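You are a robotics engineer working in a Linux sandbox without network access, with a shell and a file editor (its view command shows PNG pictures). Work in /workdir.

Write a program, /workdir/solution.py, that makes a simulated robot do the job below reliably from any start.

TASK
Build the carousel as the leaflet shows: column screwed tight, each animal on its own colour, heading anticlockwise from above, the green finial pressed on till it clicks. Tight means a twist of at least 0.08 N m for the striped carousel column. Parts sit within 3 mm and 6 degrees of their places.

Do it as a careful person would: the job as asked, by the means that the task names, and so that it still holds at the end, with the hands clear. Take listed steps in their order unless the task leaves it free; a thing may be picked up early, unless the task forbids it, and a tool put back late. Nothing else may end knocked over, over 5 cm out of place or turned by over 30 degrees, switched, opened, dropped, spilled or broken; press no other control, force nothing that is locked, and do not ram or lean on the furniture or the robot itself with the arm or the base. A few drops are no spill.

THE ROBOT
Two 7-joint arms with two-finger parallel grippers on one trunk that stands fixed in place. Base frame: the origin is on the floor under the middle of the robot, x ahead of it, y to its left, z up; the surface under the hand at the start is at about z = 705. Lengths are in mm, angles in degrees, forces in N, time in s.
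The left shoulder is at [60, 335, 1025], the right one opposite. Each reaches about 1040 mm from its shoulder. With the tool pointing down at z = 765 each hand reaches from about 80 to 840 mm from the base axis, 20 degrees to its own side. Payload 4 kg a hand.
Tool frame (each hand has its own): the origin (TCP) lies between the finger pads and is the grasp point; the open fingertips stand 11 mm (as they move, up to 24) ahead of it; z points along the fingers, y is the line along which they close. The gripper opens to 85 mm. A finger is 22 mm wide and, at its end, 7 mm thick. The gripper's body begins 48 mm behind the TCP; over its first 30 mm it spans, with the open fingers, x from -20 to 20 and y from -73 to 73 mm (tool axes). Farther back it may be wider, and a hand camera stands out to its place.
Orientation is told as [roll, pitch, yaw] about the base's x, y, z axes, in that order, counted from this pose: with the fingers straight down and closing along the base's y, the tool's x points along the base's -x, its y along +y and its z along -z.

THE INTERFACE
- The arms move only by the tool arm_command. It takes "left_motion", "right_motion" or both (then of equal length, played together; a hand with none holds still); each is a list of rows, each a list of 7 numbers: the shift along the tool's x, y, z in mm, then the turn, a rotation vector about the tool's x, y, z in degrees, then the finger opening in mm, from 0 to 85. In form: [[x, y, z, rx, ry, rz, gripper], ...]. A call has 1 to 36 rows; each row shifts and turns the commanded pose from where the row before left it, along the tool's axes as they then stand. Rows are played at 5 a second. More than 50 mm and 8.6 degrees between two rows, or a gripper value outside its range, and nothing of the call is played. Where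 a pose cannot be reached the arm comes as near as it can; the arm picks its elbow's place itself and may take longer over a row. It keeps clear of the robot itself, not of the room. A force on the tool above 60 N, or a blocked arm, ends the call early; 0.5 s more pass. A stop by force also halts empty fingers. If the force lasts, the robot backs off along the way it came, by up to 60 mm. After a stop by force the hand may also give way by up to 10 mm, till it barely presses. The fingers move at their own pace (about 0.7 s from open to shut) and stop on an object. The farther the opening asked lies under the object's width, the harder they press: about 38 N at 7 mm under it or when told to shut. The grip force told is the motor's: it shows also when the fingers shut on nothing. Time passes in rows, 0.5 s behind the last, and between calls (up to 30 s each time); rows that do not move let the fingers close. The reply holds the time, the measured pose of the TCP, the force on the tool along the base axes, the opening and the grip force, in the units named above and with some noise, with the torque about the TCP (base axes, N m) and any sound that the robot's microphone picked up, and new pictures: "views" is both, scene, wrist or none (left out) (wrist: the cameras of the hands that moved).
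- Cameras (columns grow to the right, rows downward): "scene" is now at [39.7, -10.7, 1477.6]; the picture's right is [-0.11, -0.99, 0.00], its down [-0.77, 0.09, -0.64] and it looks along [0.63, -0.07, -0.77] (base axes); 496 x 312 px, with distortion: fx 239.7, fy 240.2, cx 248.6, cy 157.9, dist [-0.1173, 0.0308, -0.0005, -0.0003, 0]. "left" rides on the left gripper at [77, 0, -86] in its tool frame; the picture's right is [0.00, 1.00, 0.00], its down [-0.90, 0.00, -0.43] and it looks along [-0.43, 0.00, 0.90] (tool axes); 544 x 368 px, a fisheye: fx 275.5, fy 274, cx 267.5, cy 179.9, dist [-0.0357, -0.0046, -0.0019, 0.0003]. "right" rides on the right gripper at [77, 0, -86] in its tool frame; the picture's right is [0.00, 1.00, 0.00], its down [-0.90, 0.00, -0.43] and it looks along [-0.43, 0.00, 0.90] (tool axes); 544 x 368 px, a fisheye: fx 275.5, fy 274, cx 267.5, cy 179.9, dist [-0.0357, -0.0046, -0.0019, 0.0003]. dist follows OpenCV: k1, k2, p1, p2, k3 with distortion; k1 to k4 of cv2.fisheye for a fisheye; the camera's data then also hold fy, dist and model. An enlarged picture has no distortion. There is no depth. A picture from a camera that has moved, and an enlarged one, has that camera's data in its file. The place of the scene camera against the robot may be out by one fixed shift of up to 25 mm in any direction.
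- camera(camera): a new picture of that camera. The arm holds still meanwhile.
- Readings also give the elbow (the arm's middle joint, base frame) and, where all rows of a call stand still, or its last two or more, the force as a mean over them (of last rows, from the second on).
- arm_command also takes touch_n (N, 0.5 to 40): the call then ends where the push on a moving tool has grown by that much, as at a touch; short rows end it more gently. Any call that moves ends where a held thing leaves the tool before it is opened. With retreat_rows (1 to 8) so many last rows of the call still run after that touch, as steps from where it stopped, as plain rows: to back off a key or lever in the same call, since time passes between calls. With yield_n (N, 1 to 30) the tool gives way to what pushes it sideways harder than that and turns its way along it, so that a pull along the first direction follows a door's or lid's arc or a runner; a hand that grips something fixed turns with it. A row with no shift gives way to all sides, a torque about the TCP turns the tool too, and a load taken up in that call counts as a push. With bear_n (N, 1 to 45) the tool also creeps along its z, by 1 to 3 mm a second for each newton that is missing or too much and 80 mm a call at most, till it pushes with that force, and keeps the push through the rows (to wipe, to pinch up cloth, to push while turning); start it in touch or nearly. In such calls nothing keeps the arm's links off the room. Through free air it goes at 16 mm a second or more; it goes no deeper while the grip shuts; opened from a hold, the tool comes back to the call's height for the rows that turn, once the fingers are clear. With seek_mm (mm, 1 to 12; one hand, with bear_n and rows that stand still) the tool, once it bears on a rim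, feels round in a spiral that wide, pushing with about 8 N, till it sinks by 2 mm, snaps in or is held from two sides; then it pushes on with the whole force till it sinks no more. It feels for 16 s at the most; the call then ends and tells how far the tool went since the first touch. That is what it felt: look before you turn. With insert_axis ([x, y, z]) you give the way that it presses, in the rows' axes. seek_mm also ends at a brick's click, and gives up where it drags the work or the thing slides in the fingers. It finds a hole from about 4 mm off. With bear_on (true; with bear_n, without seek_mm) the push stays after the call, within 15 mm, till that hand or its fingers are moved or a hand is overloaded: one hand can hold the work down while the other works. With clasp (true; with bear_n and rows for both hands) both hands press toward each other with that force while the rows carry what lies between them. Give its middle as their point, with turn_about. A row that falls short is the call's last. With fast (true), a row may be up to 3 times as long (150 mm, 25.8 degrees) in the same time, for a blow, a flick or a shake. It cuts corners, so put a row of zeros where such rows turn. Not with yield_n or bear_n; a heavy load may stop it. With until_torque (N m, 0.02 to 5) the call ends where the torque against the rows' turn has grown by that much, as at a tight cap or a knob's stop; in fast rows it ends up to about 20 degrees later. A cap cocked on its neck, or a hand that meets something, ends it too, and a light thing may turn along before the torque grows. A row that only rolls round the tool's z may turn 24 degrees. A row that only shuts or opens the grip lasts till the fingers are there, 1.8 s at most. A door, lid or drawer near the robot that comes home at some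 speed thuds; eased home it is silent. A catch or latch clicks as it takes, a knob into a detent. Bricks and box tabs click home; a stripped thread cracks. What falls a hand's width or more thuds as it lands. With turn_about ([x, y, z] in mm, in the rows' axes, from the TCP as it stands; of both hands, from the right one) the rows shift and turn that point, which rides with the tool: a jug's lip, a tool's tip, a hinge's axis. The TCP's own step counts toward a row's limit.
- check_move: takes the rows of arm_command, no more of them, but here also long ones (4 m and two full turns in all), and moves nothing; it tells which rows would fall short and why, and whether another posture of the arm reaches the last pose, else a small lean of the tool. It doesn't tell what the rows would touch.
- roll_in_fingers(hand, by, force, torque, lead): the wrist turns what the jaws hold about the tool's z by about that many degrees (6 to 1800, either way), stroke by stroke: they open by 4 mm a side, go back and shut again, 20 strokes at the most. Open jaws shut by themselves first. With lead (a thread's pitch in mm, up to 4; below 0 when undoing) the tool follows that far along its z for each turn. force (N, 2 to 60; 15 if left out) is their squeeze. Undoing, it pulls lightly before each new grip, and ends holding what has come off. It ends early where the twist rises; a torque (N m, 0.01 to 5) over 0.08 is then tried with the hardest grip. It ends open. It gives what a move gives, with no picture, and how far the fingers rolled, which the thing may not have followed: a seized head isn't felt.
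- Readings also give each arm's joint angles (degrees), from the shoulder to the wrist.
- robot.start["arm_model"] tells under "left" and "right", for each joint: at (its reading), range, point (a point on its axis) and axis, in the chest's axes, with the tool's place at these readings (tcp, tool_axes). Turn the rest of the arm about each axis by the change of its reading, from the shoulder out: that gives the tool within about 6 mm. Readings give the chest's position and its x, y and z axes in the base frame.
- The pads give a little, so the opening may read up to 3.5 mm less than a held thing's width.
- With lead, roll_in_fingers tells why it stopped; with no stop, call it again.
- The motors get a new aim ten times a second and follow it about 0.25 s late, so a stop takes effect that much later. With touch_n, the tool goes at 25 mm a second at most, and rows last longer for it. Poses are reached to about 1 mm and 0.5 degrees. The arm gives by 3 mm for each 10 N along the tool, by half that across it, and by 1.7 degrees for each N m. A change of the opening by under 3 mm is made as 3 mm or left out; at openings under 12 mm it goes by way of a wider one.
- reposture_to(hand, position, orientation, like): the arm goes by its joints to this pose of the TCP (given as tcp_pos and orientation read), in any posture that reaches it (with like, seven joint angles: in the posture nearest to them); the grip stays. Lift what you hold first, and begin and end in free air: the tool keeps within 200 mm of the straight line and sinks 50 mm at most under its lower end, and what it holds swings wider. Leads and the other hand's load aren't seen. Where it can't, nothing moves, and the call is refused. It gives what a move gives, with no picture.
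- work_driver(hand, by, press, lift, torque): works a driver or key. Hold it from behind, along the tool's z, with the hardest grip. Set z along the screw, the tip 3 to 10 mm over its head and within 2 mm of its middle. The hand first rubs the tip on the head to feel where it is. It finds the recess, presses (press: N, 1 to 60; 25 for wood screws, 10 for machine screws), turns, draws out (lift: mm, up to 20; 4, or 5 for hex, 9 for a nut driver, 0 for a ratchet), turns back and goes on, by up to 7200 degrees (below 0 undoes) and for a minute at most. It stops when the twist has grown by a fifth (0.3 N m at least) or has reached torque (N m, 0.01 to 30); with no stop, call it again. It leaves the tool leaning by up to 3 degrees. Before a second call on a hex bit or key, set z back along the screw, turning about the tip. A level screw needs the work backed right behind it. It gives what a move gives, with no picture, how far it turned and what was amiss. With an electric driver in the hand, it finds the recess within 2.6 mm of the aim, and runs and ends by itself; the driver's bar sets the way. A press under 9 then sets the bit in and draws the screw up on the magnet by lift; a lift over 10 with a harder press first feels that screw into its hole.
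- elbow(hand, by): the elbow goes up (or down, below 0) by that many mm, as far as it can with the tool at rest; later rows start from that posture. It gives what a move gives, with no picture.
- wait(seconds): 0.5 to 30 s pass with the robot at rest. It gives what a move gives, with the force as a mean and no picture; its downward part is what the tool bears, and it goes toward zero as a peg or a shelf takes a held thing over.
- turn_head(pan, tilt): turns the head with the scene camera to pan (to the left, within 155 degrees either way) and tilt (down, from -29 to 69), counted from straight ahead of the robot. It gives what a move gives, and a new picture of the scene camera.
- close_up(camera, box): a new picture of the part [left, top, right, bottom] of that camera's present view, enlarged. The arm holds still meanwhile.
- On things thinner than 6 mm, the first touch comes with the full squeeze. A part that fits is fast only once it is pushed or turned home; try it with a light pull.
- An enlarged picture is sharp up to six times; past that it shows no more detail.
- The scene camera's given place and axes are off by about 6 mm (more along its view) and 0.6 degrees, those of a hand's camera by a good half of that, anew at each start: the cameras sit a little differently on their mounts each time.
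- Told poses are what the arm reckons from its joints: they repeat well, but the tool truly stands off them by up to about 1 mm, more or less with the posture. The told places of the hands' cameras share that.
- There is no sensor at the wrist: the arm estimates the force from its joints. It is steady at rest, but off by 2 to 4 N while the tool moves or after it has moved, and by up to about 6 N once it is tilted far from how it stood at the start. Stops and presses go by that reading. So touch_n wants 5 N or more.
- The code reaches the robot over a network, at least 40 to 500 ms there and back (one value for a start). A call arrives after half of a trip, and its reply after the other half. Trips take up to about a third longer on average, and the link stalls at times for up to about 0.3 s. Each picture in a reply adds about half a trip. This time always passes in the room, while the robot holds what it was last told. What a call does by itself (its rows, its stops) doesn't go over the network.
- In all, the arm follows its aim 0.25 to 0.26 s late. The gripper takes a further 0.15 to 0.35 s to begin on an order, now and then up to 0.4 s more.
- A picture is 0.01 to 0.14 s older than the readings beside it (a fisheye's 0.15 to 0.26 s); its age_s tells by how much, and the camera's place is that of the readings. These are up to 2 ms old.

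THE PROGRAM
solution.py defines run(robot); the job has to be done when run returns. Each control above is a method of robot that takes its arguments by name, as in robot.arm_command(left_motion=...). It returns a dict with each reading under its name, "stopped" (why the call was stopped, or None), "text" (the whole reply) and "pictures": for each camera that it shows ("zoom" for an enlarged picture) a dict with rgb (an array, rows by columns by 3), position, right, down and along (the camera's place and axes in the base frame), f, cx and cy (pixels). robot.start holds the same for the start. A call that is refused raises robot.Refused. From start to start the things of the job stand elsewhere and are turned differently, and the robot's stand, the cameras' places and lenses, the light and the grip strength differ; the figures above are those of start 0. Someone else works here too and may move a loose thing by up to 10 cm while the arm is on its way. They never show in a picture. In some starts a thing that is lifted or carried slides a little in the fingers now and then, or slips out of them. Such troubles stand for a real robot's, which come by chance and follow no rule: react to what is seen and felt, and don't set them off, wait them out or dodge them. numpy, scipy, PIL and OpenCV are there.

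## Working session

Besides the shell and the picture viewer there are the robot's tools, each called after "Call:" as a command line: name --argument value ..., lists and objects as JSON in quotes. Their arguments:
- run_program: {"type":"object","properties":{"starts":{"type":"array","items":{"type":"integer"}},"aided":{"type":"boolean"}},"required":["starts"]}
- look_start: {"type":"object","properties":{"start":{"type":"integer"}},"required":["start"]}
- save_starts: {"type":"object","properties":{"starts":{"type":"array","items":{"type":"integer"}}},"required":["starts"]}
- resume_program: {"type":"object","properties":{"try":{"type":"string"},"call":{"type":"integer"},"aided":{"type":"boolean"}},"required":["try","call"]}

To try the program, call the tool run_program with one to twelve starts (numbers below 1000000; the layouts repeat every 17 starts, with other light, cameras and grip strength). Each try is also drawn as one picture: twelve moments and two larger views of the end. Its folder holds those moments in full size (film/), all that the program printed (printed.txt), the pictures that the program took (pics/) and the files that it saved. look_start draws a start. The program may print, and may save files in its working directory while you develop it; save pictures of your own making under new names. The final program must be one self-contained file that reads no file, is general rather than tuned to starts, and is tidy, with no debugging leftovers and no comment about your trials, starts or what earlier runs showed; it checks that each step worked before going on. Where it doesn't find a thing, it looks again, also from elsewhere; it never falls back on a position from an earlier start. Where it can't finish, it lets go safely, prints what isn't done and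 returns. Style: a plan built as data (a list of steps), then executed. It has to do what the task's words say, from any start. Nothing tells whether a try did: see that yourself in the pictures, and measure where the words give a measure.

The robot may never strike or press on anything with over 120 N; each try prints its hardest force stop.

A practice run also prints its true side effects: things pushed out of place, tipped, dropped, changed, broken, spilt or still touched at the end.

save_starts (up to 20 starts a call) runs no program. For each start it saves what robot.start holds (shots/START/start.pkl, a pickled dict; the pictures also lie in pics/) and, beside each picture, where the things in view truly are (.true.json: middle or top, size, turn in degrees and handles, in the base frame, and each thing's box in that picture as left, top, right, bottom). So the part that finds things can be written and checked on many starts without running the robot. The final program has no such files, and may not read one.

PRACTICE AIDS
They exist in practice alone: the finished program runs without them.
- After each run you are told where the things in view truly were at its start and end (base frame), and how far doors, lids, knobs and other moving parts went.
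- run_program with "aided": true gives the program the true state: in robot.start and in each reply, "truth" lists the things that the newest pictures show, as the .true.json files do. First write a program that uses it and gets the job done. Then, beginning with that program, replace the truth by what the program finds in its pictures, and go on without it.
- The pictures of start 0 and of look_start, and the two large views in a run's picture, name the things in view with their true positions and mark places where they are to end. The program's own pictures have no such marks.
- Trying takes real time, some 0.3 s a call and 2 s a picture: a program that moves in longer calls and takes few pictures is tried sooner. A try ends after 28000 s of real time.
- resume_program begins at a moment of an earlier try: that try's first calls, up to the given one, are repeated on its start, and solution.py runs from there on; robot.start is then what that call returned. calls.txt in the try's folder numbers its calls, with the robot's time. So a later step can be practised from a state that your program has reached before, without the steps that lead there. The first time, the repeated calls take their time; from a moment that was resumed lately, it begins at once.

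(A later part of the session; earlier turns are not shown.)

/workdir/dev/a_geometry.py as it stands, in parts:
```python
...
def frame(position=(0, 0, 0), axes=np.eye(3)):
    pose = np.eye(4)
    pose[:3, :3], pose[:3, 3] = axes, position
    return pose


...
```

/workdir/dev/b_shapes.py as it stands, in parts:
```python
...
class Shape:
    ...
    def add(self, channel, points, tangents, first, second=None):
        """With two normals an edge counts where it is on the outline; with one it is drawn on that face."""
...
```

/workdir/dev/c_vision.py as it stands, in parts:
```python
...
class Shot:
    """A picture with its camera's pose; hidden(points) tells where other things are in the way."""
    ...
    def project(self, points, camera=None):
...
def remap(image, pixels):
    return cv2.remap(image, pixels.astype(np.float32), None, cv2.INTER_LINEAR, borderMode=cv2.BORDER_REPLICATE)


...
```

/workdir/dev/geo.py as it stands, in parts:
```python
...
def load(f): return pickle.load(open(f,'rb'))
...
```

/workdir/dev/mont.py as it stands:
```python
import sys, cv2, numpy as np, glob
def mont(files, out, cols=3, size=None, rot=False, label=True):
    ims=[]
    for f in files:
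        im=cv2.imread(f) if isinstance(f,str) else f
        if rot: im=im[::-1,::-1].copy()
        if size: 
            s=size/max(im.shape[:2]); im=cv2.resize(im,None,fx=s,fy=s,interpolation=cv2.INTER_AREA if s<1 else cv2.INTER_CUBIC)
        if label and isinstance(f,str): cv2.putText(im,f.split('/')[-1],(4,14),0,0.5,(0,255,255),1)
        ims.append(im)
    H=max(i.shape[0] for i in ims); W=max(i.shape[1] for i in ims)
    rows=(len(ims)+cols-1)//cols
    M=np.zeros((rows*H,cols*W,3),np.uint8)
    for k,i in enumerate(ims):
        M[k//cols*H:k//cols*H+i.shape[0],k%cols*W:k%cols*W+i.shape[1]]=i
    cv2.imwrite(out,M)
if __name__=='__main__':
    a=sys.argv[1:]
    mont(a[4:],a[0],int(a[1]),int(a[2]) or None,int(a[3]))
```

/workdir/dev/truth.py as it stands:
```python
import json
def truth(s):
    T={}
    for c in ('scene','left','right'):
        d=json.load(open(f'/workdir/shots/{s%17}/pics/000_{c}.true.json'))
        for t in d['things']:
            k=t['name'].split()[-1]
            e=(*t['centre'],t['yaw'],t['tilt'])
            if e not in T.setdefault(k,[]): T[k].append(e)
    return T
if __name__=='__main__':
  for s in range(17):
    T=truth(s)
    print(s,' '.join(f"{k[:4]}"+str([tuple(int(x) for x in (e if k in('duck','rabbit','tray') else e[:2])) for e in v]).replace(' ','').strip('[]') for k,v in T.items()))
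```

```bash
cd /workdir; cat dev/x0.py dev/x1.py dev/x2.py dev/x3.py dev/x3s.py dev/x4.py; cat dev/t6.py; ls runs/007_start9 | head -100 | tr '\n' ' '; ls runs/011_start9 | tr '\n' ' '; ls runs/012_start9 | tr '\n' ' '; ls runs/004_start16 | tr '\n' ' '
```

```text
SH=dict(foot=foot(),ring=ring(),platform=platform(),column=column(),canopy=canopy(),pole=pole(),finial=finial(),
  dog=animal(PROF['dog'],'red'),duck=animal(PROF['duck'],'yellow'),fish=animal(PROF['fish'],'blue'),rabbit=animal(PROF['rabbit'],'pink'))
def view(arm,P,dist,R):
    arm.move(frame(np.array(P,float)-R@(arm.mount[:3,3]+arm.mount[:3,2]*dist),R),still=2)
def measure(arm,name,guess,views,dist=230,mount=None,spread=[5,5,5,3,3,8]):
    sh=SH[name]; c=apply(guess,sh.centre); shots=[]
    for yaw,pitch in views:
        view(arm,c,dist,rot(yaw*Z)@rot(pitch*Y)@DOWN); shots.append(arm.shot(c,sh.radius+10))
    if mount is not None:
        guess=fit(sh,shots[:1],guess,[10,10,10,3,3,8],10).pose
    r=fit(sh,shots,guess,spread,8 if mount is not None else 4,mount); DEBUG.fit(name,sh,shots,r)
    return r.pose
def pick(arm,name,pose,tool,wide,shut,up=120):
    arm.gap=wide
    arm.move(shifted(tool,up*Z)); arm.move(shifted(tool,40*Z),still=2)
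    s=arm.shot(apply(pose,SH[name].centre),SH[name].radius+8); DEBUG.fit(name,SH[name],[s],fit(SH[name],[s],pose,[3,3,3,2,2,4],2))
    arm.move(tool,step=10,touch_n=8,still=1); arm.grip(shut); print('grip force',arm.reply[arm.side+'_grip_force'])
    held=inv(arm.pose)@pose
    arm.move(shifted(arm.pose,up*Z),step=25,still=2)
    return inhand(arm,name,held)
def inhand(arm,name,held):
    pose=arm.pose@held
    s=arm.shot(apply(pose,SH[name].centre),SH[name].radius+8); r=fit(SH[name],[s],pose,[3,3,3,3,3,4],3); DEBUG.fit(name+'_held',SH[name],[s],r)
    d=inv(arm.pose)@r.pose; print('  in hand change',d[:3,3]-held[:3,3],rotvec(d[:3,:3]@held[:3,:3].T))
    return held
def put(arm,name,held,place,above,wide,up=130,**kw):
    tool=place@inv(held)
    arm.move(shifted(tool,(above+HIGH)*Z)); arm.move(shifted(tool,above*Z),still=2)
    inhand(arm,name,held)
    arm.move(shifted(tool,-3*Z),step=10,touch_n=7,**kw); print('PUT',name,'left to go',(arm.pose@held)[:3,3]-place[:3,3])
    if wide:
        arm.grip(wide); arm.move(shifted(arm.pose,up*Z),step=25)

def tr(r,*names): return [(t['name'].split()[-1],t['centre'],t['yaw'],t['tilt']) for t in r.get('truth',[]) if t['name'].split()[-1] in names]
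def roll(arm,by,step=20,**kw):
    n=int(np.ceil(abs(by)/step)); y0=yaw_and_lean(arm.pose)[0]
    r=arm.read(arm.robot.arm_command(**{arm.side+'_motion':[[0,0,0,0,0,by/n,arm.gap]]*n},**kw)); DEBUG.call(arm,[arm.pose],kw)
    return r
HIGH=70
def both(robot):
    robot.start.setdefault('pictures',{})
    for s in ('left','right'):
        if s not in robot.start['pictures']: robot.start['pictures'][s]=robot.camera(camera=s)['pictures'][s]
    L,R=Arm(robot,'left'),Arm(robot,'right')
    for a in (L,R): a.told=a.mount.copy()
    L.mount=S['mountL']; R.mount=S['mountR']
    return L,R
SH=dict(foot=foot(),ring=ring(),platform=platform(),column=column(),canopy=canopy(),pole=pole(),finial=finial(),
  dog=animal(PROF['dog'],'red'),duck=animal(PROF['duck'],'yellow'),fish=animal(PROF['fish'],'blue'),rabbit=animal(PROF['rabbit'],'pink'))
def view(arm,P,dist,R):
    arm.move(frame(np.array(P,float)-R@(arm.mount[:3,3]+arm.mount[:3,2]*dist),R),still=2)
def measure(arm,name,guess,views,dist=230,mount=None,spread=[5,5,5,3,3,8]):
    sh=SH[name]; c=apply(guess,sh.centre); shots=[]
    for yaw,pitch in views:
        view(arm,c,dist,rot(yaw*Z)@rot(pitch*Y)@DOWN); shots.append(arm.shot(c,sh.radius+10))
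    if mount is not None:
        guess=fit(sh,shots[:1],guess,[10,10,10,3,3,8],10).pose
    r=fit(sh,shots,guess,spread,8 if mount is not None else 4,mount); DEBUG.fit(name,sh,shots,r)
    return r.pose
def pick(arm,name,pose,tool,wide,shut,up=120):
    arm.gap=wide
    arm.move(shifted(tool,up*Z)); arm.move(shifted(tool,45*Z)); arm.settle(shifted(tool,40*Z))
    s=arm.shot(apply(pose,SH[name].centre),SH[name].radius+8); DEBUG.fit(name,SH[name],[s],fit(SH[name],[s],pose,[3,3,3,2,2,4],2))
    arm.move(tool,step=10,touch_n=8,still=1); arm.grip(shut); print('grip force',arm.reply[arm.side+'_grip_force'])
    held=inv(arm.pose)@pose
    arm.move(shifted(arm.pose,up*Z),step=25,still=2)
    return inhand(arm,name,held)
def inhand(arm,name,held):
    pose=arm.pose@held
    s=arm.shot(apply(pose,SH[name].centre),SH[name].radius+8); r=fit(SH[name],[s],pose,[3,3,3,3,3,4],3); DEBUG.fit(name+'_held',SH[name],[s],r)
    d=inv(arm.pose)@r.pose; print('  in hand change',d[:3,3]-held[:3,3],rotvec(d[:3,:3]@held[:3,:3].T))
    return held
def put(arm,name,held,place,above,wide,up=130,**kw):
    tool=place@inv(held)
    arm.move(shifted(tool,(above+50)*Z)); arm.settle(shifted(tool,above*Z))
    inhand(arm,name,held)
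    arm.move(shifted(tool,-3*Z),step=10,touch_n=7,**kw); print('PUT',name,'left to go',(arm.pose@held)[:3,3]-place[:3,3])
    if wide:
        arm.grip(wide); arm.move(shifted(arm.pose,up*Z),step=25)
def run(robot):
    L,R=Arm(robot,'left'),Arm(robot,'right')
    for a in (L,R): a.told=a.mount.copy()
    R.move(frame([400,-450,1000],attitude(-180)))
    S={}
    m0=L.mount.copy()
    S['platform']=measure(L,'platform',upright([674,268,711],TR['platform'][0][3]+45),[(60,-15),(110,10),(180,15),(250,10),(180,35)],270,L.mount)
    d=inv(m0)@L.mount; print('mount',d[:3,3],rotvec(d[:3,:3]))
    S['foot']=measure(L,'foot',upright([632,-57,705]),[(150,25),(90,10),(210,15)],250)
    L.shot(); L.shot(np.array([632,-57,775.]),10); L.shot(np.array([716,115,717.]),20)
    S['ring']=measure(L,'ring',upright([716,115,711]),[(160,25),(100,10)])
    F=upright(S['foot'][:3,3])
    held=pick(L,'ring',upright(S['ring'][:3,3]),frame(S['ring'][:3,3]+(fingertip(40)+2)*Z,attitude(180)),56,30,150)
    put(L,'ring',held,shifted(F,20*Z),58,52)
    measure(L,'ring',shifted(F,20*Z),[(150,10),(90,10)])
    held=pick(L,'platform',upright(S['platform'][:3,3],heading(S['platform'])),frame(S['platform'][:3,3]+(fingertip(32)+15.5)*Z,attitude(180)),48,0,160)
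    P=upright(F[:3,3]+32*Z,heading(S['platform'])-30)
    put(L,'platform',held,P,46,48)
    S['platform']=measure(L,'platform',P,[(150,20),(90,10)],270)
    S['column']=measure(L,'column',upright([636,120,711]),[(160,10),(100,0)],250)
    held=pick(L,'column',upright(S['column'][:3,3]),frame(S['column'][:3,3]+67*Z,attitude(170)),42,0,140)
    put(L,'column',held,upright(F[:3,3]+61*Z,-20),16,None)
    S['held']=held; S['mountL']=L.mount
    pickle.dump(S,open('state.pkl','wb'))
    L.shot()
    for k in range(3):
        r=L.read(robot.roll_in_fingers(hand='left',by=1800,force=15,torque=0.2,lead=1.25)); DEBUG.call(L,[L.pose],{}); print({k:v for k,v in r.items() if not k.startswith(('left','right','text','pict','chest'))})
        L.shot()
        if r['stopped'] or 'twist' in r['text']: break
    L.grip(50); L.move(shifted(L.pose,100*Z))
    measure(L,'column',shifted(F,61*Z),[(150,-5),(90,-5)],250)
    measure(L,'foot',F,[(150,-15),(90,-15)],250)
def run(robot):
    robot.start.setdefault('pictures',{})
    robot.start['pictures'].setdefault('right',robot.start['pictures']['left'])
    L=Arm(robot,'left'); L.gap=0
    z0=L.pose[:3,3].copy()
    def T():
        t={n:(c,y) for n,c,y,_ in tr(robot.camera(camera='left'),'foot','column','platform')}
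        rel=wrap(t['column'][1]-t['foot'][1]); print('      ',t,'REL',rel); return rel,t['column'][0][2]
    def back(by):
        L.follow([shifted(L.pose,4*Z)]); L.grip(38); L.move(frame(z0,L.pose[:3,:3])); roll(L,by,step=24); L.move(frame(z0,L.pose[:3,:3])); L.grip(0)
    roll(L,160,step=24,bear_n=12); T()
    for k in range(6):
        back(-320); r=roll(L,320,step=16,bear_n=15,until_torque=0.35); rel,z=T()
        if r['stopped'] or (z<821 and abs(wrap(rel-69))<30): break
    back(-100)
    for k in range(12):
        r=roll(L,5,step=2.5,bear_n=40); T()
        if r['stopped']: break
def both(robot):
    robot.start.setdefault('pictures',{})
    for s in ('left','right'):
        if s not in robot.start['pictures']: robot.start['pictures'][s]=robot.camera(camera=s)['pictures'][s]
    L,R=Arm(robot,'left'),Arm(robot,'right')
    for a in (L,R): a.told=a.mount.copy()
    L.mount=S['mountL']
    return L,R
def run(robot):
    L,R=both(robot); L.gap=0
    z0=L.pose[:3,3].copy()
    def T(arm,*n): print('      TRUTH',tr(robot.camera(camera=arm.side),*n))
    def back(by):
        L.follow([shifted(L.pose,4*Z)]); L.grip(38); L.move(frame(z0,L.pose[:3,:3])); roll(L,by,step=24); L.grip(0)
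    roll(L,160,step=24,bear_n=12)
    for k in range(5):
        back(-320); r=roll(L,320,step=24,bear_n=14,until_torque=0.3)
        if r['stopped']: break
    T(L,'foot','column')
    back(-120)
    roll(L,1,bear_n=22); L.follow([],still=5,bear_n=22)
    roll(L,30,step=3,bear_n=22); L.follow([],still=3,bear_n=22); L.grip(38); T(L,'foot','column')
    L.move(shifted(L.pose,12*Z)); L.move(frame(z0,L.pose[:3,:3])); L.grip(0); roll(L,-20,step=3); T(L,'foot','column')
    roll(L,50,step=3,bear_n=22); L.grip(38); T(L,'foot','column')
    L.move(frame([600,-40,940],L.pose[:3,:3])); L.move(frame([420,420,980],attitude(150)))
    DEBUG.verbose=False
    m0=R.mount.copy()
    S['canopy']=measure(R,'canopy',upright([665,-395,711],-35),[(80,-10),(180,15),(270,10),(180,35)],270,R.mount)
    d=inv(m0)@R.mount; print('mount',d[:3,3],rotvec(d[:3,:3])); S['mountR']=R.mount
    R.move(frame([560,-150,950],attitude(200)))
    t=tr(robot.camera(camera='right'),'platform')[0]
    P=measure(R,'platform',upright(np.array(t[1])-14*Z,t[2]+45),[(200,25),(270,20)],290)
    DEBUG.verbose=True
    for k in range(4):
        p=upright([560+50*k,-245,711])
        R.move(frame([560,-200,950],attitude(190)))
        p=measure(R,'pole',p,[(180,25),(260,10)],230,spread=[3,3,1,2,2,.01])
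        ax=p[:3,2]; g=frame(apply(p,[0,0,97]),rot(swing(Z,ax))@attitude(180))
        held=pick(R,'pole',p,g,28,0,130)
        b=heading(P)+90*k; yaw=200+wrap(b-200,180); yaw=np.clip(yaw,150,250)
        hole=apply(P,53*radial(90*k)+14*Z)
        put(R,'pole',held,upright(hole-13*Z,yaw-180),22,24,up=70)
        T(R,'pole','platform')
    P=measure(R,'platform',P,[(200,25),(270,20)],300)
    for k in range(4):
        measure(R,'pole',upright(apply(P,53*radial(90*k)+2*Z)),[(200,25),(270,20)],240,spread=[3,3,3,3,3,.01])
    S['platform']=P
    pickle.dump(S,open('state.pkl','wb'))
    R.shot()
S={'platform': [[0.69697, 0.7171, -0.00157, 629.60593], [-0.71709, 0.69697, 0.00442, -56.99956], [0.00426, -0.00195, 0.99999, 735.54233], [0.0, 0.0, 0.0, 1.0]], 'foot': [[0.99999, -0.00336, 0.00122, 631.65538], [0.00337, 0.99998, -0.00605, -56.54735], [-0.0012, 0.00605, 0.99998, 705.40931], [0.0, 0.0, 0.0, 1.0]], 'ring': [[0.99991, -0.00082, 0.01312, 715.2479], [0.00128, 0.99938, -0.03523, 115.12986], [-0.01308, 0.03525, 0.99929, 711.34482], [0.0, 0.0, 0.0, 1.0]], 'column': [[0.99998, 0.00615, 0.00063, 635.61689], [-0.00615, 0.99997, -0.00489, 118.74568], [-0.00066, 0.00488, 0.99999, 713.82263], [0.0, 0.0, 0.0, 1.0]], 'held': [[0.9845, -0.17537, -0.00175, 0.79748], [-0.17537, -0.98449, -0.00524, 0.0826], [-0.0008, 0.00546, -0.99998, 67.17657], [0.0, 0.0, 0.0, 1.0]], 'mountL': [[-0.00606, -0.89852, -0.43889, 75.08074], [0.99998, -0.00491, -0.00375, -0.17466], [0.00121, -0.4389, 0.89853, -81.96528], [0.0, 0.0, 0.0, 1.0]], 'canopy': [[0.822, 0.56948, -0.00091, 664.88949], [-0.56948, 0.822, -0.00164, -394.66119], [-0.00019, 0.00186, 1.0, 711.10126], [0.0, 0.0, 0.0, 1.0]], 'mountR': [[0.00652, -0.90073, -0.43434, 72.20063], [0.99998, 0.0051, 0.00443, 0.07245], [-0.00177, -0.43435, 0.90074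, -77.47797], [0.0, 0.0, 0.0, 1.0]]}
S={k:np.array(v) for k,v in S.items()}
def run(robot):
    L,R=both(robot)
    def T(arm,*n):
        t=tr(robot.camera(camera=arm.side),*n); print('      TRUTH',t); return t
    def animal(arm,name,guess,P,k,lean,up,zc,zt):
        DEBUG.verbose=False
        arm.gap=85
        arm.move(frame([guess[0,3],guess[1,3],950],attitude(180)))
        p=measure(arm,name,guess,[(180,-5),(180+70*(-arm.sign),-5)],220)
        p=upright(p[:3,3],heading(p))
        z=rot(lean*X)@-Z; x=up*np.cross(X,z); Rg=np.stack([x,np.cross(z,x),z],1)
        x0,x1=SH[name].section[:,0].min(),SH[name].section[:,0].max()
        tip=np.array([(x0+x1)/2,(zc-zt)*np.tan(np.radians(lean)),zt])
        g=p@frame(tip-fingertip(x1-x0)*z,Rg)
        DEBUG.verbose=True
        held=pick(arm,name,p,g,x1-x0+14,0,170)
        place=upright(apply(P,53*radial(90*k)+14*Z),heading(P)+90*k+90)
        put(arm,name,held,place,97,x1-x0+10,up=110)
        T(arm,name,'pole','platform')
    def spin(arm,P,k,by):
        b=heading(P)+90*k; arm.gap=20
        g=frame(apply(P,53*radial(90*k)+109*Z),attitude(b))
        arm.move(shifted(g,70*Z)); arm.move(g,step=10,touch_n=7); arm.grip(12)
        n=int(abs(by)/6)
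        arm.follow([turned(g,by*t/n*Z,P[:3,3]) for t in range(1,n+1)],still=2)
        arm.grip(22); arm.move(shifted(arm.pose,70*Z)); T(arm,'pole','platform')
        return turned(P,by*Z,P[:3,3])
    P=upright([629.8,-57,737],-45.8)
    animal(R,'rabbit',upright([549,-439,711],-80),P,3,25,1,18,8)
    R.move(frame([420,-420,980],attitude(200)))
    animal(L,'fish',upright([555,194,711],-105),P,2,25,-1,19,8)
    P=measure(L,'platform',P,[(150,15)],300)
    P=spin(L,P,1,90) if 0 else spin(L,P,2,90)
    P=measure(L,'platform',P,[(150,15)],300)
    P=spin(L,P,1,90)
    P=measure(L,'platform',P,[(150,15)],300)
    P=upright([*P[:2,3],737],heading(P))
    animal(L,'dog',upright([558,308,711],-85),P,0,25,1,30,13)
    P=measure(L,'platform',P,[(150,15)],300); P=upright([*P[:2,3],737],heading(P))
    L.move(frame([420,420,980],attitude(150)))
    animal(R,'duck',upright([547,-338,711],85),P,1,22,1,29,13)
    P=measure(R,'platform',P,[(200,15)],300); P=upright([*P[:2,3],737],heading(P))
    for yaw in (200,270):
        view(R,P[:3,3]+90*Z,250,rot(yaw*Z)@rot(-8*Y)@DOWN); R.shot(P[:3,3]+70*Z,85)
    R.move(frame([600,-300,950],attitude(180)))
    C=measure(R,'canopy',upright([665,-398,711],-35),[(180,10)],270); C=upright(C[:3,3],heading(C))
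    held=pick(R,'canopy',C,frame(C[:3,3]+(27+fingertip(26))*Z,attitude(180)),42,0,200)
    HI=globals(); HI['HIGH']=20
    put(R,'canopy',held,upright(P[:3,3]+92*Z,heading(C)+wrap(heading(P)-heading(C),90)),52,40,up=50)
    T(R,'pole','platform','canopy')
    R.move(frame([420,-420,980],attitude(200)))
    L.move(frame([560,116,950],attitude(180)))
    N=measure(L,'finial',upright([560,116,711]),[(180,-5),(110,-5)],200); N=upright(N[:3,3])
    held=pick(L,'finial',N,frame(N[:3,3]+(4+fingertip(23))*Z,attitude(170)),40,0,190)
    put(L,'finial',held,upright(P[:3,3]+130*Z,-20),15,36,up=25)
    T(L,'finial','canopy','column')
    L.grip(0); L.move(frame(P[:3,3]+(130+27+24)*Z,L.pose[:3,:3]),step=5,touch_n=5)
    for f in (10,20,30,40,45):
        L.follow([],still=8,bear_n=f); T(L,'finial','canopy','column')
    L.move(shifted(L.pose,40*Z)); L.move(frame([420,420,980],attitude(150)))
from vt import *
import json
from truth import truth
def chroma(rgb):
    l=np.log(np.asarray(rgb,float)+6); return np.stack([l[...,0]-l[...,1],l[...,2]-l[...,1]],-1)
# table + foot colours per start and camera
for s in range(17):
    st=pickle.load(open(f'shots/{s}/start.pkl','rb')); T=truth(s); out=[]
    for c in ('left','right'):
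        p=st['pictures'][c]; sh=Shot(p,frame(p['position'],np.array([p['right'],p['down'],p['along']]).T))
        f=np.array(T['foot'][0][:3])
        for nm,P in (('foot',np.array([f[0],f[1],720])+42*radial(np.arange(0,360,10))),('table',np.array([f[0],f[1],705])+100*radial(np.arange(0,360,10)))):
            u=sh.project(P); ok=(abs(u-sh.size/2)<sh.size/2-4).all(1)
            if ok.sum()>20:
                v=remap(sh.rgb,u[ok][None])[0]; out.append(f'{c[0]} {nm} {np.median(chroma(v),0)} {int(np.median(v[:,1]))}')
    print(s,' | '.join(out))
calls.txt f004_platform.jpg f005_platform.jpg f007_foot.jpg f008_foot.jpg f012_ring.jpg f013_ring.jpg f014_ring.jpg f015_ring_held.jpg f016_ring_held.jpg f017_ring.jpg f018_ring.jpg f019_platform.jpg f020_platform_held.jpg f021_platform_held.jpg f022_platform.jpg f023_platform.jpg f024_column.jpg f025_column.jpg f026_column.jpg f027_column_held.jpg f028_column_held.jpg f033_column.jpg f034_column.jpg f035_foot.jpg f036_foot.jpg film film.png pics printed.txt s001.pkl s002.pkl s003.pkl s004.pkl s005.pkl s006.pkl s007.pkl s008.pkl s009.pkl s010.pkl s011.pkl s012.pkl s013.pkl s014.pkl s015.pkl s016.pkl s017.pkl s018.pkl s019.pkl s020.pkl s021.pkl s022.pkl s023.pkl s024.pkl s025.pkl s026.pkl s027.pkl s028.pkl s029.pkl s030.pkl s031.pkl s032.pkl s033.pkl s034.pkl s035.pkl s036.pkl solution.py state.pkl calls.txt f003_canopy.jpg f004_canopy.jpg f005_platform.jpg f006_platform.jpg f007_pole.jpg f008_pole.jpg f009_pole.jpg f010_pole_held.jpg f011_pole_held.jpg f012_pole.jpg f013_pole.jpg f014_pole.jpg f015_pole_held.jpg f016_pole_held.jpg f017_pole.jpg f018_pole.jpg f019_pole.jpg f020_pole_held.jpg f021_pole_held.jpg f022_pole.jpg f023_pole.jpg f024_pole.jpg f025_pole_held.jpg f026_pole_held.jpg f027_platform.jpg f028_platform.jpg f029_pole.jpg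 f030_pole.jpg f031_pole.jpg f032_pole.jpg f033_pole.jpg f034_pole.jpg f035_pole.jpg f036_pole.jpg film film.png pics printed.txt s001.pkl s002.pkl s003.pkl s004.pkl s005.pkl s006.pkl s007.pkl s008.pkl s009.pkl s010.pkl s011.pkl s012.pkl s013.pkl s014.pkl s015.pkl s016.pkl s017.pkl s018.pkl s019.pkl s020.pkl s021.pkl s022.pkl s023.pkl s024.pkl s025.pkl s026.pkl s027.pkl s028.pkl s029.pkl s030.pkl s031.pkl s032.pkl s033.pkl s034.pkl s035.pkl s036.pkl s037.pkl solution.py state.pkl calls.txt f001_rabbit.jpg f002_rabbit.jpg f003_rabbit.jpg f004_rabbit_held.jpg f005_rabbit_held.jpg f006_fish.jpg f007_fish.jpg f008_fish.jpg f009_fish_held.jpg f010_fish_held.jpg f011_platform.jpg f012_platform.jpg f013_platform.jpg f014_dog.jpg f015_dog.jpg f016_dog.jpg f017_dog_held.jpg f018_dog_held.jpg f019_platform.jpg f020_duck.jpg f021_duck.jpg f022_duck.jpg f023_duck_held.jpg f024_duck_held.jpg f025_platform.jpg f028_canopy.jpg f029_canopy.jpg f030_canopy_held.jpg f031_canopy_held.jpg f032_finial.jpg f033_finial.jpg f034_finial.jpg f035_finial_held.jpg f036_finial_held.jpg film film.png pics printed.txt s001.pkl s002.pkl s003.pkl s004.pkl s005.pkl s006.pkl s007.pkl s008.pkl s009.pkl s010.pkl s011.pkl s012.pkl s013.pkl s014.pkl s015.pkl s016.pkl s017.pkl s018.pkl s019.pkl s020.pkl s021.pkl s022.pkl s023.pkl s024.pkl s025.pkl s026.pkl s027.pkl s028.pkl s029.pkl s030.pkl s031.pkl s032.pkl s033.pkl s034.pkl s035.pkl s036.pkl solution.py calls.txt canopy0.pkl canopy0.png canopy1.pkl canopy1.png canopy2.pkl canopy2.png canopy3.pkl canopy3.png canopy4.pkl canopy4.png canopy5.pkl canopy5.png canopy6.pkl canopy6.png canopy7.pkl canopy7.png column0.pkl column0.png column1.pkl column1.png column2.pkl column2.png dog0.pkl dog0.png dog1.pkl dog1.png dog2.pkl dog2.png duck0.pkl duck0.png duck1.pkl duck1.png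 duck2.pkl duck2.png film film.png finial0.pkl finial0.png finial1.pkl finial1.png finial2.pkl finial2.png fish0.pkl fish0.png fish1.pkl fish1.png fish2.pkl fish2.png foot0.pkl foot0.png foot1.pkl foot1.png foot2.pkl foot2.png pics plat00.pkl plat00.png plat01.pkl plat01.png plat02.pkl plat02.png plat03.pkl plat03.png plat04.pkl plat04.png plat05.pkl plat05.png plat06.pkl plat06.png plat07.pkl plat07.png plat08.pkl plat08.png plat09.pkl plat09.png plat10.pkl plat10.png plat11.pkl plat11.png plat12.pkl plat12.png platform0.pkl platform0.png platform1.pkl platform1.png platform2.pkl platform2.png pole0.pkl pole0.png pole1.pkl pole1.png pole2.pkl pole2.png printed.txt rabbit0.pkl rabbit0.png rabbit1.pkl rabbit1.png rabbit2.pkl rabbit2.png ring0.pkl ring0.png ring1.pkl ring1.png solution.py 
```

View /workdir/start0/pics/000_scene.png

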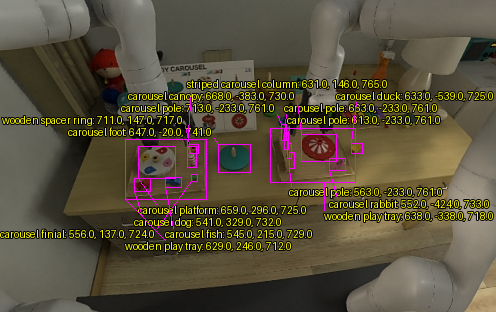

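```bash
cd /workdir; python3 dev/mont.py tmp/a.jpg 3 544 0 shots/{0,4,5,8,14,11}/pics/000_right.png shots/{0,4,14}/pics/000_left.png; python3 dev/mont.py tmp/b.jpg 5 340 1 runs/012_start9/f*.jpg; cat shots/5/pics/000_right.true.json | head -c 1800; python3 -c "
import pickle
d=pickle.load(open('runs/012_start9/s003.pkl','rb')); print({k:(v.shape if hasattr(v,'shape') and k=='rgb' else v) for k,v in d['picture'].items()})"
```

```text
{"time_s": 0.0, "things": [{"name": "carousel foot", "centre": [638.0, -105.0, 741.0], "size": [132.0, 132.0, 72.0], "yaw": 91.0, "tilt": 0, "foot_top_z": [705.0, 777.0], "box": [360, 139, 436, 224]}, {"name": "wooden spacer ring", "centre": [723.0, 110.0, 717.0], "size": [40.0, 40.0, 12.0], "yaw": -95.0, "tilt": 0, "foot_top_z": [711.0, 723.0], "box": [469, 211, 487, 231]}, {"name": "carousel platform", "centre": [687.0, 264.0, 725.0], "size": [150.0, 150.0, 28.0], "yaw": -75.0, "tilt": 0, "foot_top_z": [711.0, 739.0], "box": [499, 169, 541, 235]}, {"name": "carousel pole", "centre": [561.0, -291.0, 761.0], "size": [8.0, 8.0, 100.0], "yaw": -91.0, "tilt": 0, "foot_top_z": [711.0, 811.0], "box": [277, 129, 288, 158]}, {"name": "carousel pole", "centre": [611.0, -292.0, 761.0], "size": [8.0, 8.0, 100.0], "yaw": -91.0, "tilt": 0, "foot_top_z": [711.0, 811.0], "box": [276, 166, 285, 204]}, {"name": "carousel pole", "centre": [661.0, -293.0, 761.0], "size": [8.0, 8.0, 100.0], "yaw": -91.0, "tilt": 0, "foot_top_z": [711.0, 811.0], "box": [274, 200, 284, 241]}, {"name": "carousel pole", "centre": [711.0, -294.0, 761.0], "size": [8.0, 8.0, 100.0], "yaw": -91.0, "tilt": 0, "foot_top_z": [711.0, 811.0], "box": [273, 231, 281, 272]}, {"name": "carousel dog", "centre": [573.0, 309.0, 732.0], "size": [58.0, 20.0, 42.0], "yaw": -87.0, "tilt": 0, "foot_top_z":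 [711.0, 753.0], "box": [538, 150, 556, 167]}, {"name": "carousel duck", "centre": [630.0, -327.0, 731.0], "size": [58.0, 20.0, 40.0], "yaw": -166.0, "tilt": 0, "foot_top_z": [711.0, 750.0], "box": [238, 165, 265, 207]}, {"name": "carousel fish", "centre": [565.0, 196.0, 729.0], "size": [56.0, 20.0, 36.0], "yaw": -107.0, "tilt": 0, "foot_top_z": [711.0, 747.0], "box": [515, 141, 537, 164]}, {"name": "carousel rabbit", "centre": {'position': array([ 579. , -431.6,  886.9]), 'right': array([ 0.1974, -0.9803, -0.0012]), 'down': array([-0.9802, -0.1974,  0.0121]), 'along': array([-0.012 , -0.0011, -0.9999]), 'f': 872.5, 'cx': 274.4, 'cy': 84.5, 'age_s': 0.196, 'rgb': (544, 544, 3)}
```

View /workdir/tmp/a.jpg

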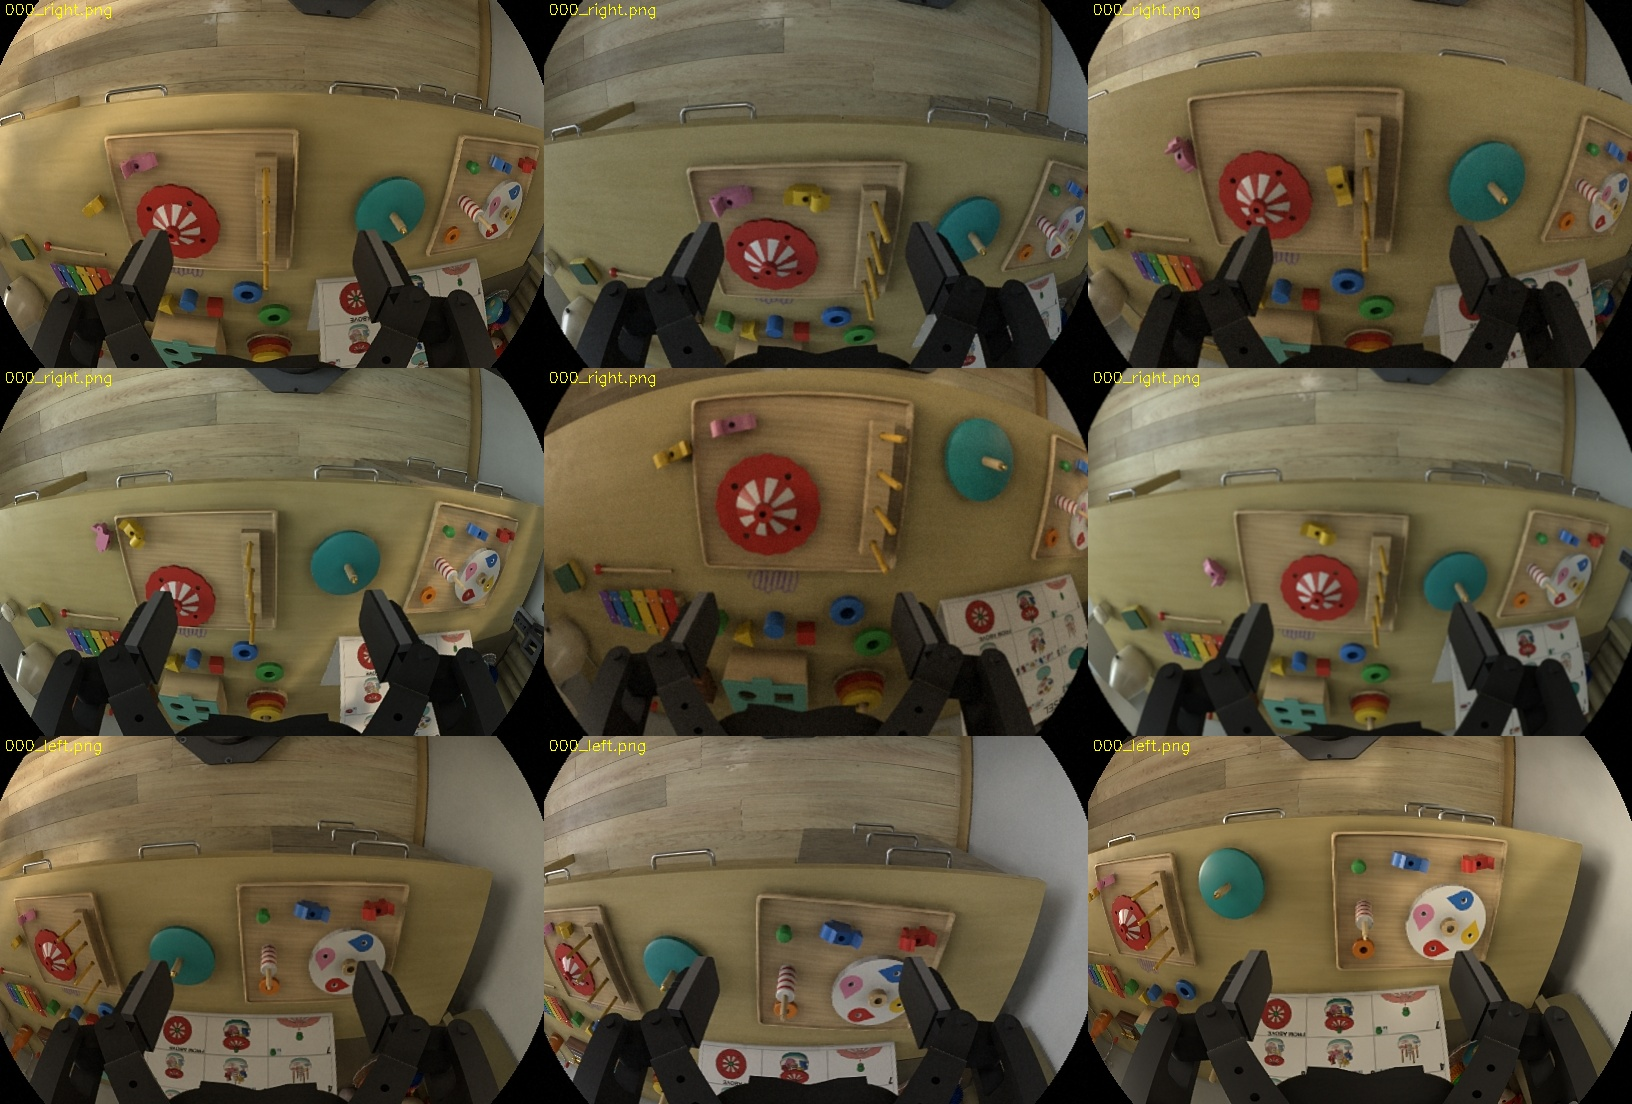

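View /workdir/tmp/b.jpg

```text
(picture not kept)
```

```bash
cd /workdir; cat > dev/t7.py <<'EOF'
from vt import *
import matplotlib
EOF
python3 -c "import matplotlib" ; cat > dev/t7.py <<'EOF'
import cv2, numpy as np, glob, pickle
def chroma(rgb):
    l=np.log(np.asarray(rgb,float)+6); return np.stack([l[...,0]-l[...,1],l[...,2]-l[...,1]],-1)
def plot(files,title):
    H=np.zeros((400,400,4))
    for f in files:
        p=pickle.load(open(f,'rb')); p=p.get('picture',p)
        im=cv2.GaussianBlur(p['rgb'],(0,0),1).reshape(-1,3)[::3]
        c=chroma(im); i=np.clip(((c[:,0]+2)*90).astype(int),0,399); j=np.clip(((1.5-c[:,1])*90).astype(int),0,399)
        np.add.at(H,(j,i),np.c_[im,np.ones(len(im))])
    n=H[...,3:]; im=H[...,:3]/np.maximum(n,1); im=im/np.maximum(im.max(2,keepdims=True),1)*255*np.clip(np.log10(n+1)/3.2,0,1)
    im=im[...,::-1].astype(np.uint8).copy()
    for v in np.arange(-2,2.5,.5):
        cv2.line(im,(int((v+2)*90),0),(int((v+2)*90),399),(60,60,60) if v else (140,140,140),1); cv2.line(im,(0,int((1.5-v)*90)),(399,int((1.5-v)*90)),(60,60,60) if v else (140,140,140),1)
    cv2.putText(im,title,(4,14),0,.5,(255,255,255)); return im
ims=[]
for n in ('rabbit','dog','duck','fish','finial','ring','pole','foot','column','canopy','plat'):
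    ims.append(plot(glob.glob(f'runs/00[456]*/{n}*.pkl'),n))
ims.append(plot(sorted(glob.glob('runs/011*/s0*.pkl'))[6:26],'poles011'))
from mont import mont
mont(ims,'tmp/a.png',4)
EOF
cd dev; cd ..; PYTHONPATH=dev python3 dev/t7.py; ls runs/005_start10/*.pkl runs/006_start4/*.pkl | xargs -n1 basename | tr '\n' ' '
```

```text
Lplat0.pkl Lplat1.pkl Lplat2.pkl Lplat3.pkl Lplat4.pkl Lplat5.pkl Lplat6.pkl Lplat7.pkl column0.pkl column1.pkl column2.pkl column3.pkl dog0.pkl dog1.pkl dog2.pkl dog3.pkl finial0.pkl finial1.pkl finial2.pkl finial3.pkl fish0.pkl fish1.pkl fish2.pkl fish3.pkl foot0.pkl foot1.pkl grip0_0.pkl grip0_26.pkl grip0_58.pkl grip0_85.pkl grip180_0.pkl grip180_26.pkl grip180_58.pkl grip180_85.pkl grip90_0.pkl grip90_26.pkl grip90_58.pkl grip90_85.pkl own0.pkl own26.pkl own58.pkl own85.pkl platside.pkl ring0.pkl Rcan0.pkl Rcan1.pkl Rcan2.pkl Rcan3.pkl Rcan4.pkl Rcan5.pkl Rcan6.pkl Rcan7.pkl Rfoot0.pkl Rfoot1.pkl Rfoot2.pkl Rstud0.pkl Rstud1.pkl canside.pkl duck0.pkl duck1.pkl duck2.pkl duck3.pkl pole0.pkl pole3.pkl pole4.pkl rabbit0.pkl rabbit1.pkl rabbit2.pkl rabbit3.pkl Traceback (most recent call last):
  File "<string>", line 1, in <module>
    import matplotlib
ModuleNotFoundError: No module named 'matplotlib'
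Traceback (most recent call last):
  File "/workdir/dev/t7.py", line 1, in <module>
    import cv2, numpy as np, glob, pickle
ModuleNotFoundError: No module named 'cv2'
```

View /workdir/tmp/a.png

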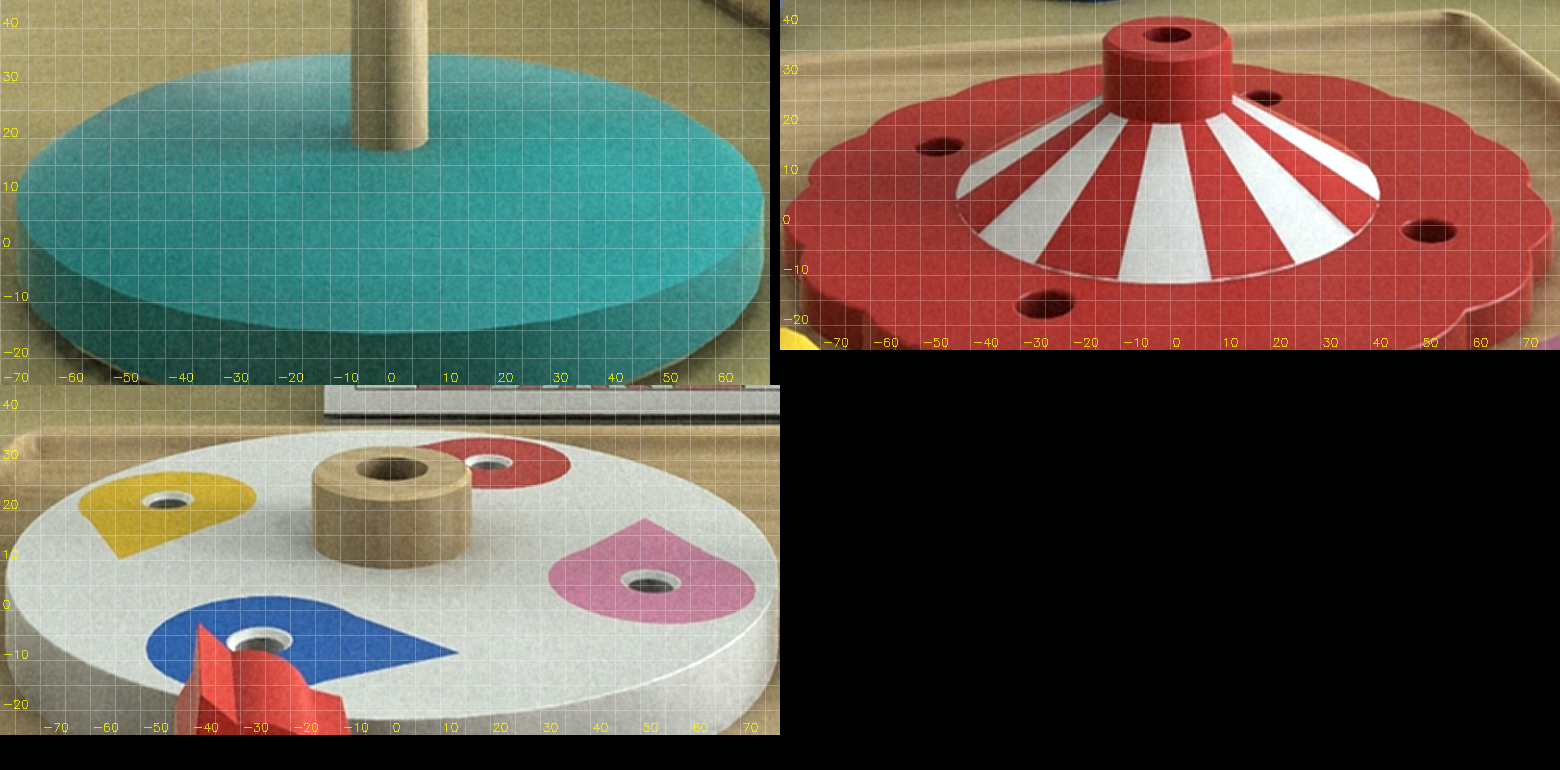

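```bash
cd /workdir; python3 dev/t7.py
```

```text
(no output)
```

View /workdir/tmp/a.png

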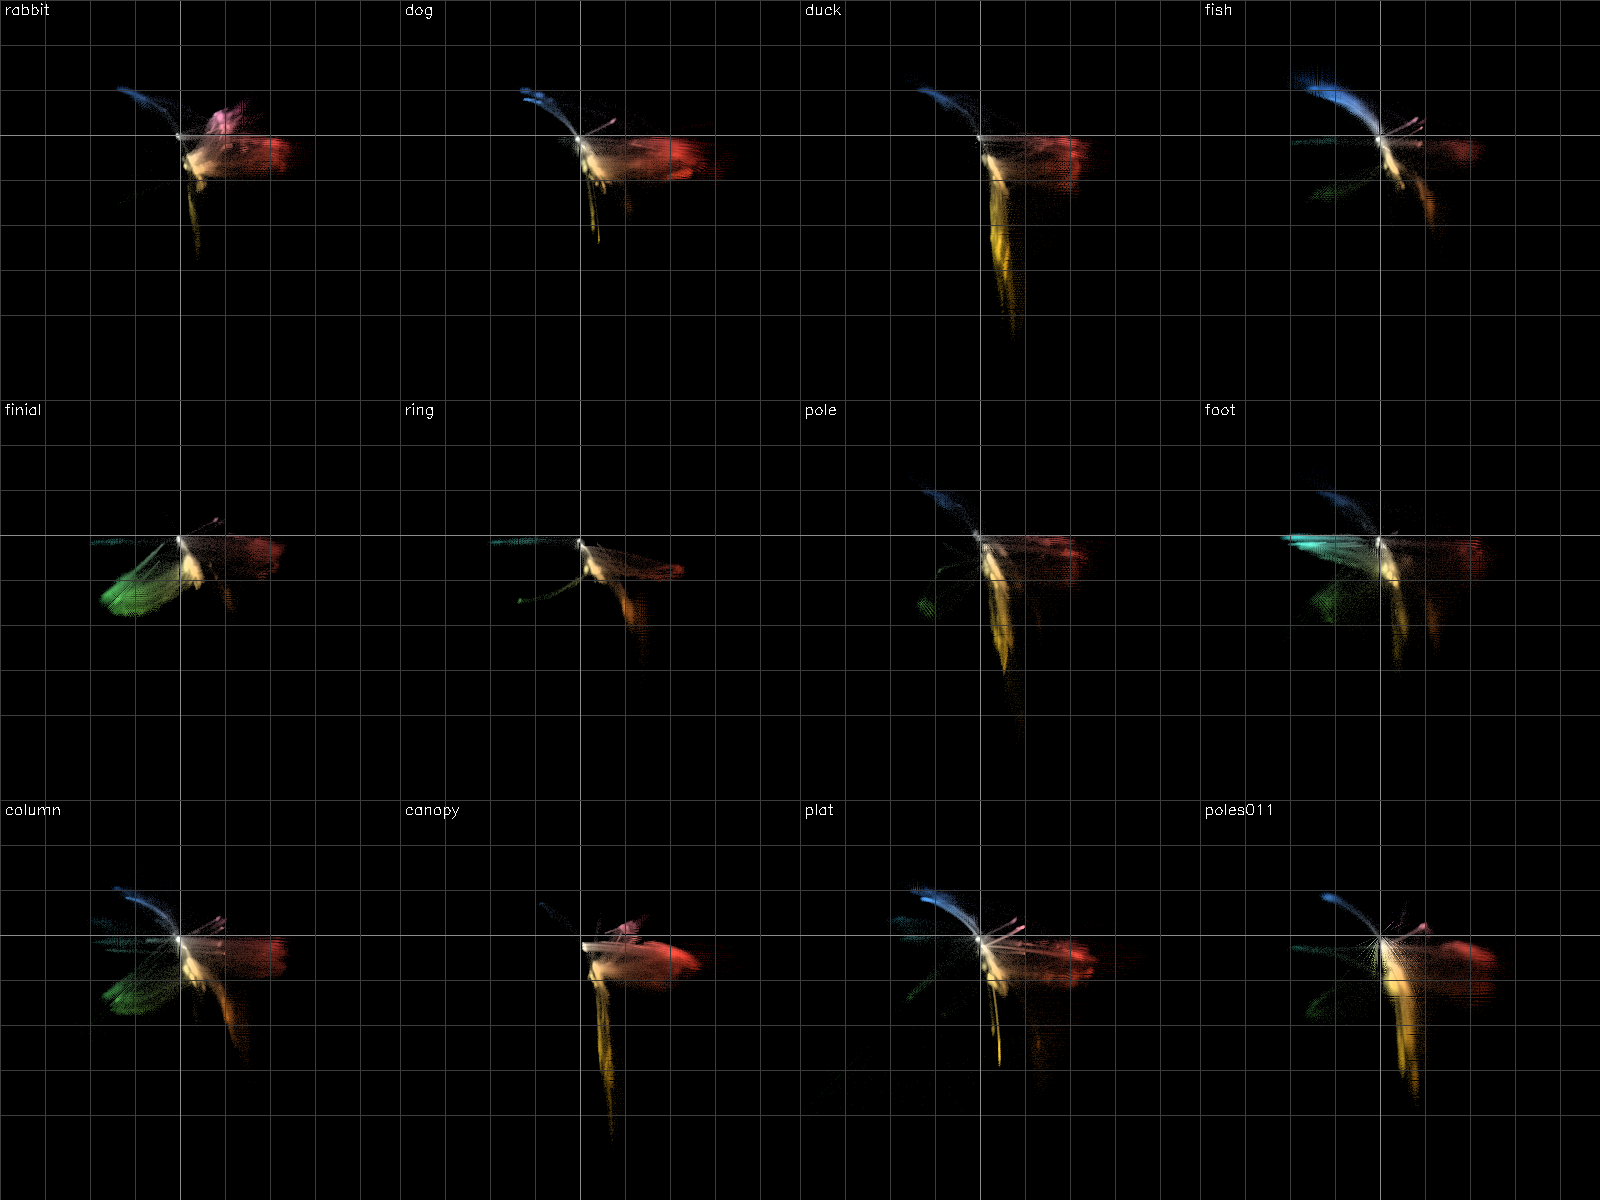

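```bash
cd /workdir; cat > dev/t8.py <<'EOF'
from vt import *
import json
from truth import truth
ims=[]
for s in (0,4,5,8,11,14):
    st=pickle.load(open(f'shots/{s}/start.pkl','rb'))
    p=st['pictures']['right']; sh=Shot(p,frame(p['position'],np.array([p['right'],p['down'],p['along']]).T))
    xs,ys=np.arange(900,400,-2.),np.arange(100,-650,-2.)
    P=np.stack([*np.meshgrid(xs,ys,indexing='ij'),np.full((len(xs),len(ys)),719.)],-1)
    im=remap(sh.rgb,sh.project(P)); l=np.log(im+6)
    ims.append(np.clip(im[...,::-1]*1.3,0,255).astype(np.uint8))
    for v in (l[...,0]+l[...,2]-2*l[...,1],):
        ims.append(cv2.cvtColor(np.clip((v+.45)*600,0,255).astype(np.uint8),cv2.COLOR_GRAY2BGR))
mont(ims,'tmp/a.png',4)
for t in json.load(open('shots/4/pics/000_scene.true.json'))['things']:
    if 'tray' in t['name']: print(t)
EOF
python3 dev/t8.py
```

```text
{'name': 'wooden play tray', 'centre': [740.0, -440.0, 718.0], 'size': [300.0, 260.0, 26.0], 'yaw': -88.0, 'tilt': 0, 'foot_top_z': [705.0, 731.0], 'box': [242, 103, 339, 167]}
{'name': 'wooden play tray', 'centre': [736.0, 144.0, 712.0], 'size': [300.0, 260.0, 14.0], 'yaw': -95.0, 'tilt': 0, 'foot_top_z': [705.0, 719.0], 'box': [86, 135, 180, 208]}
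```

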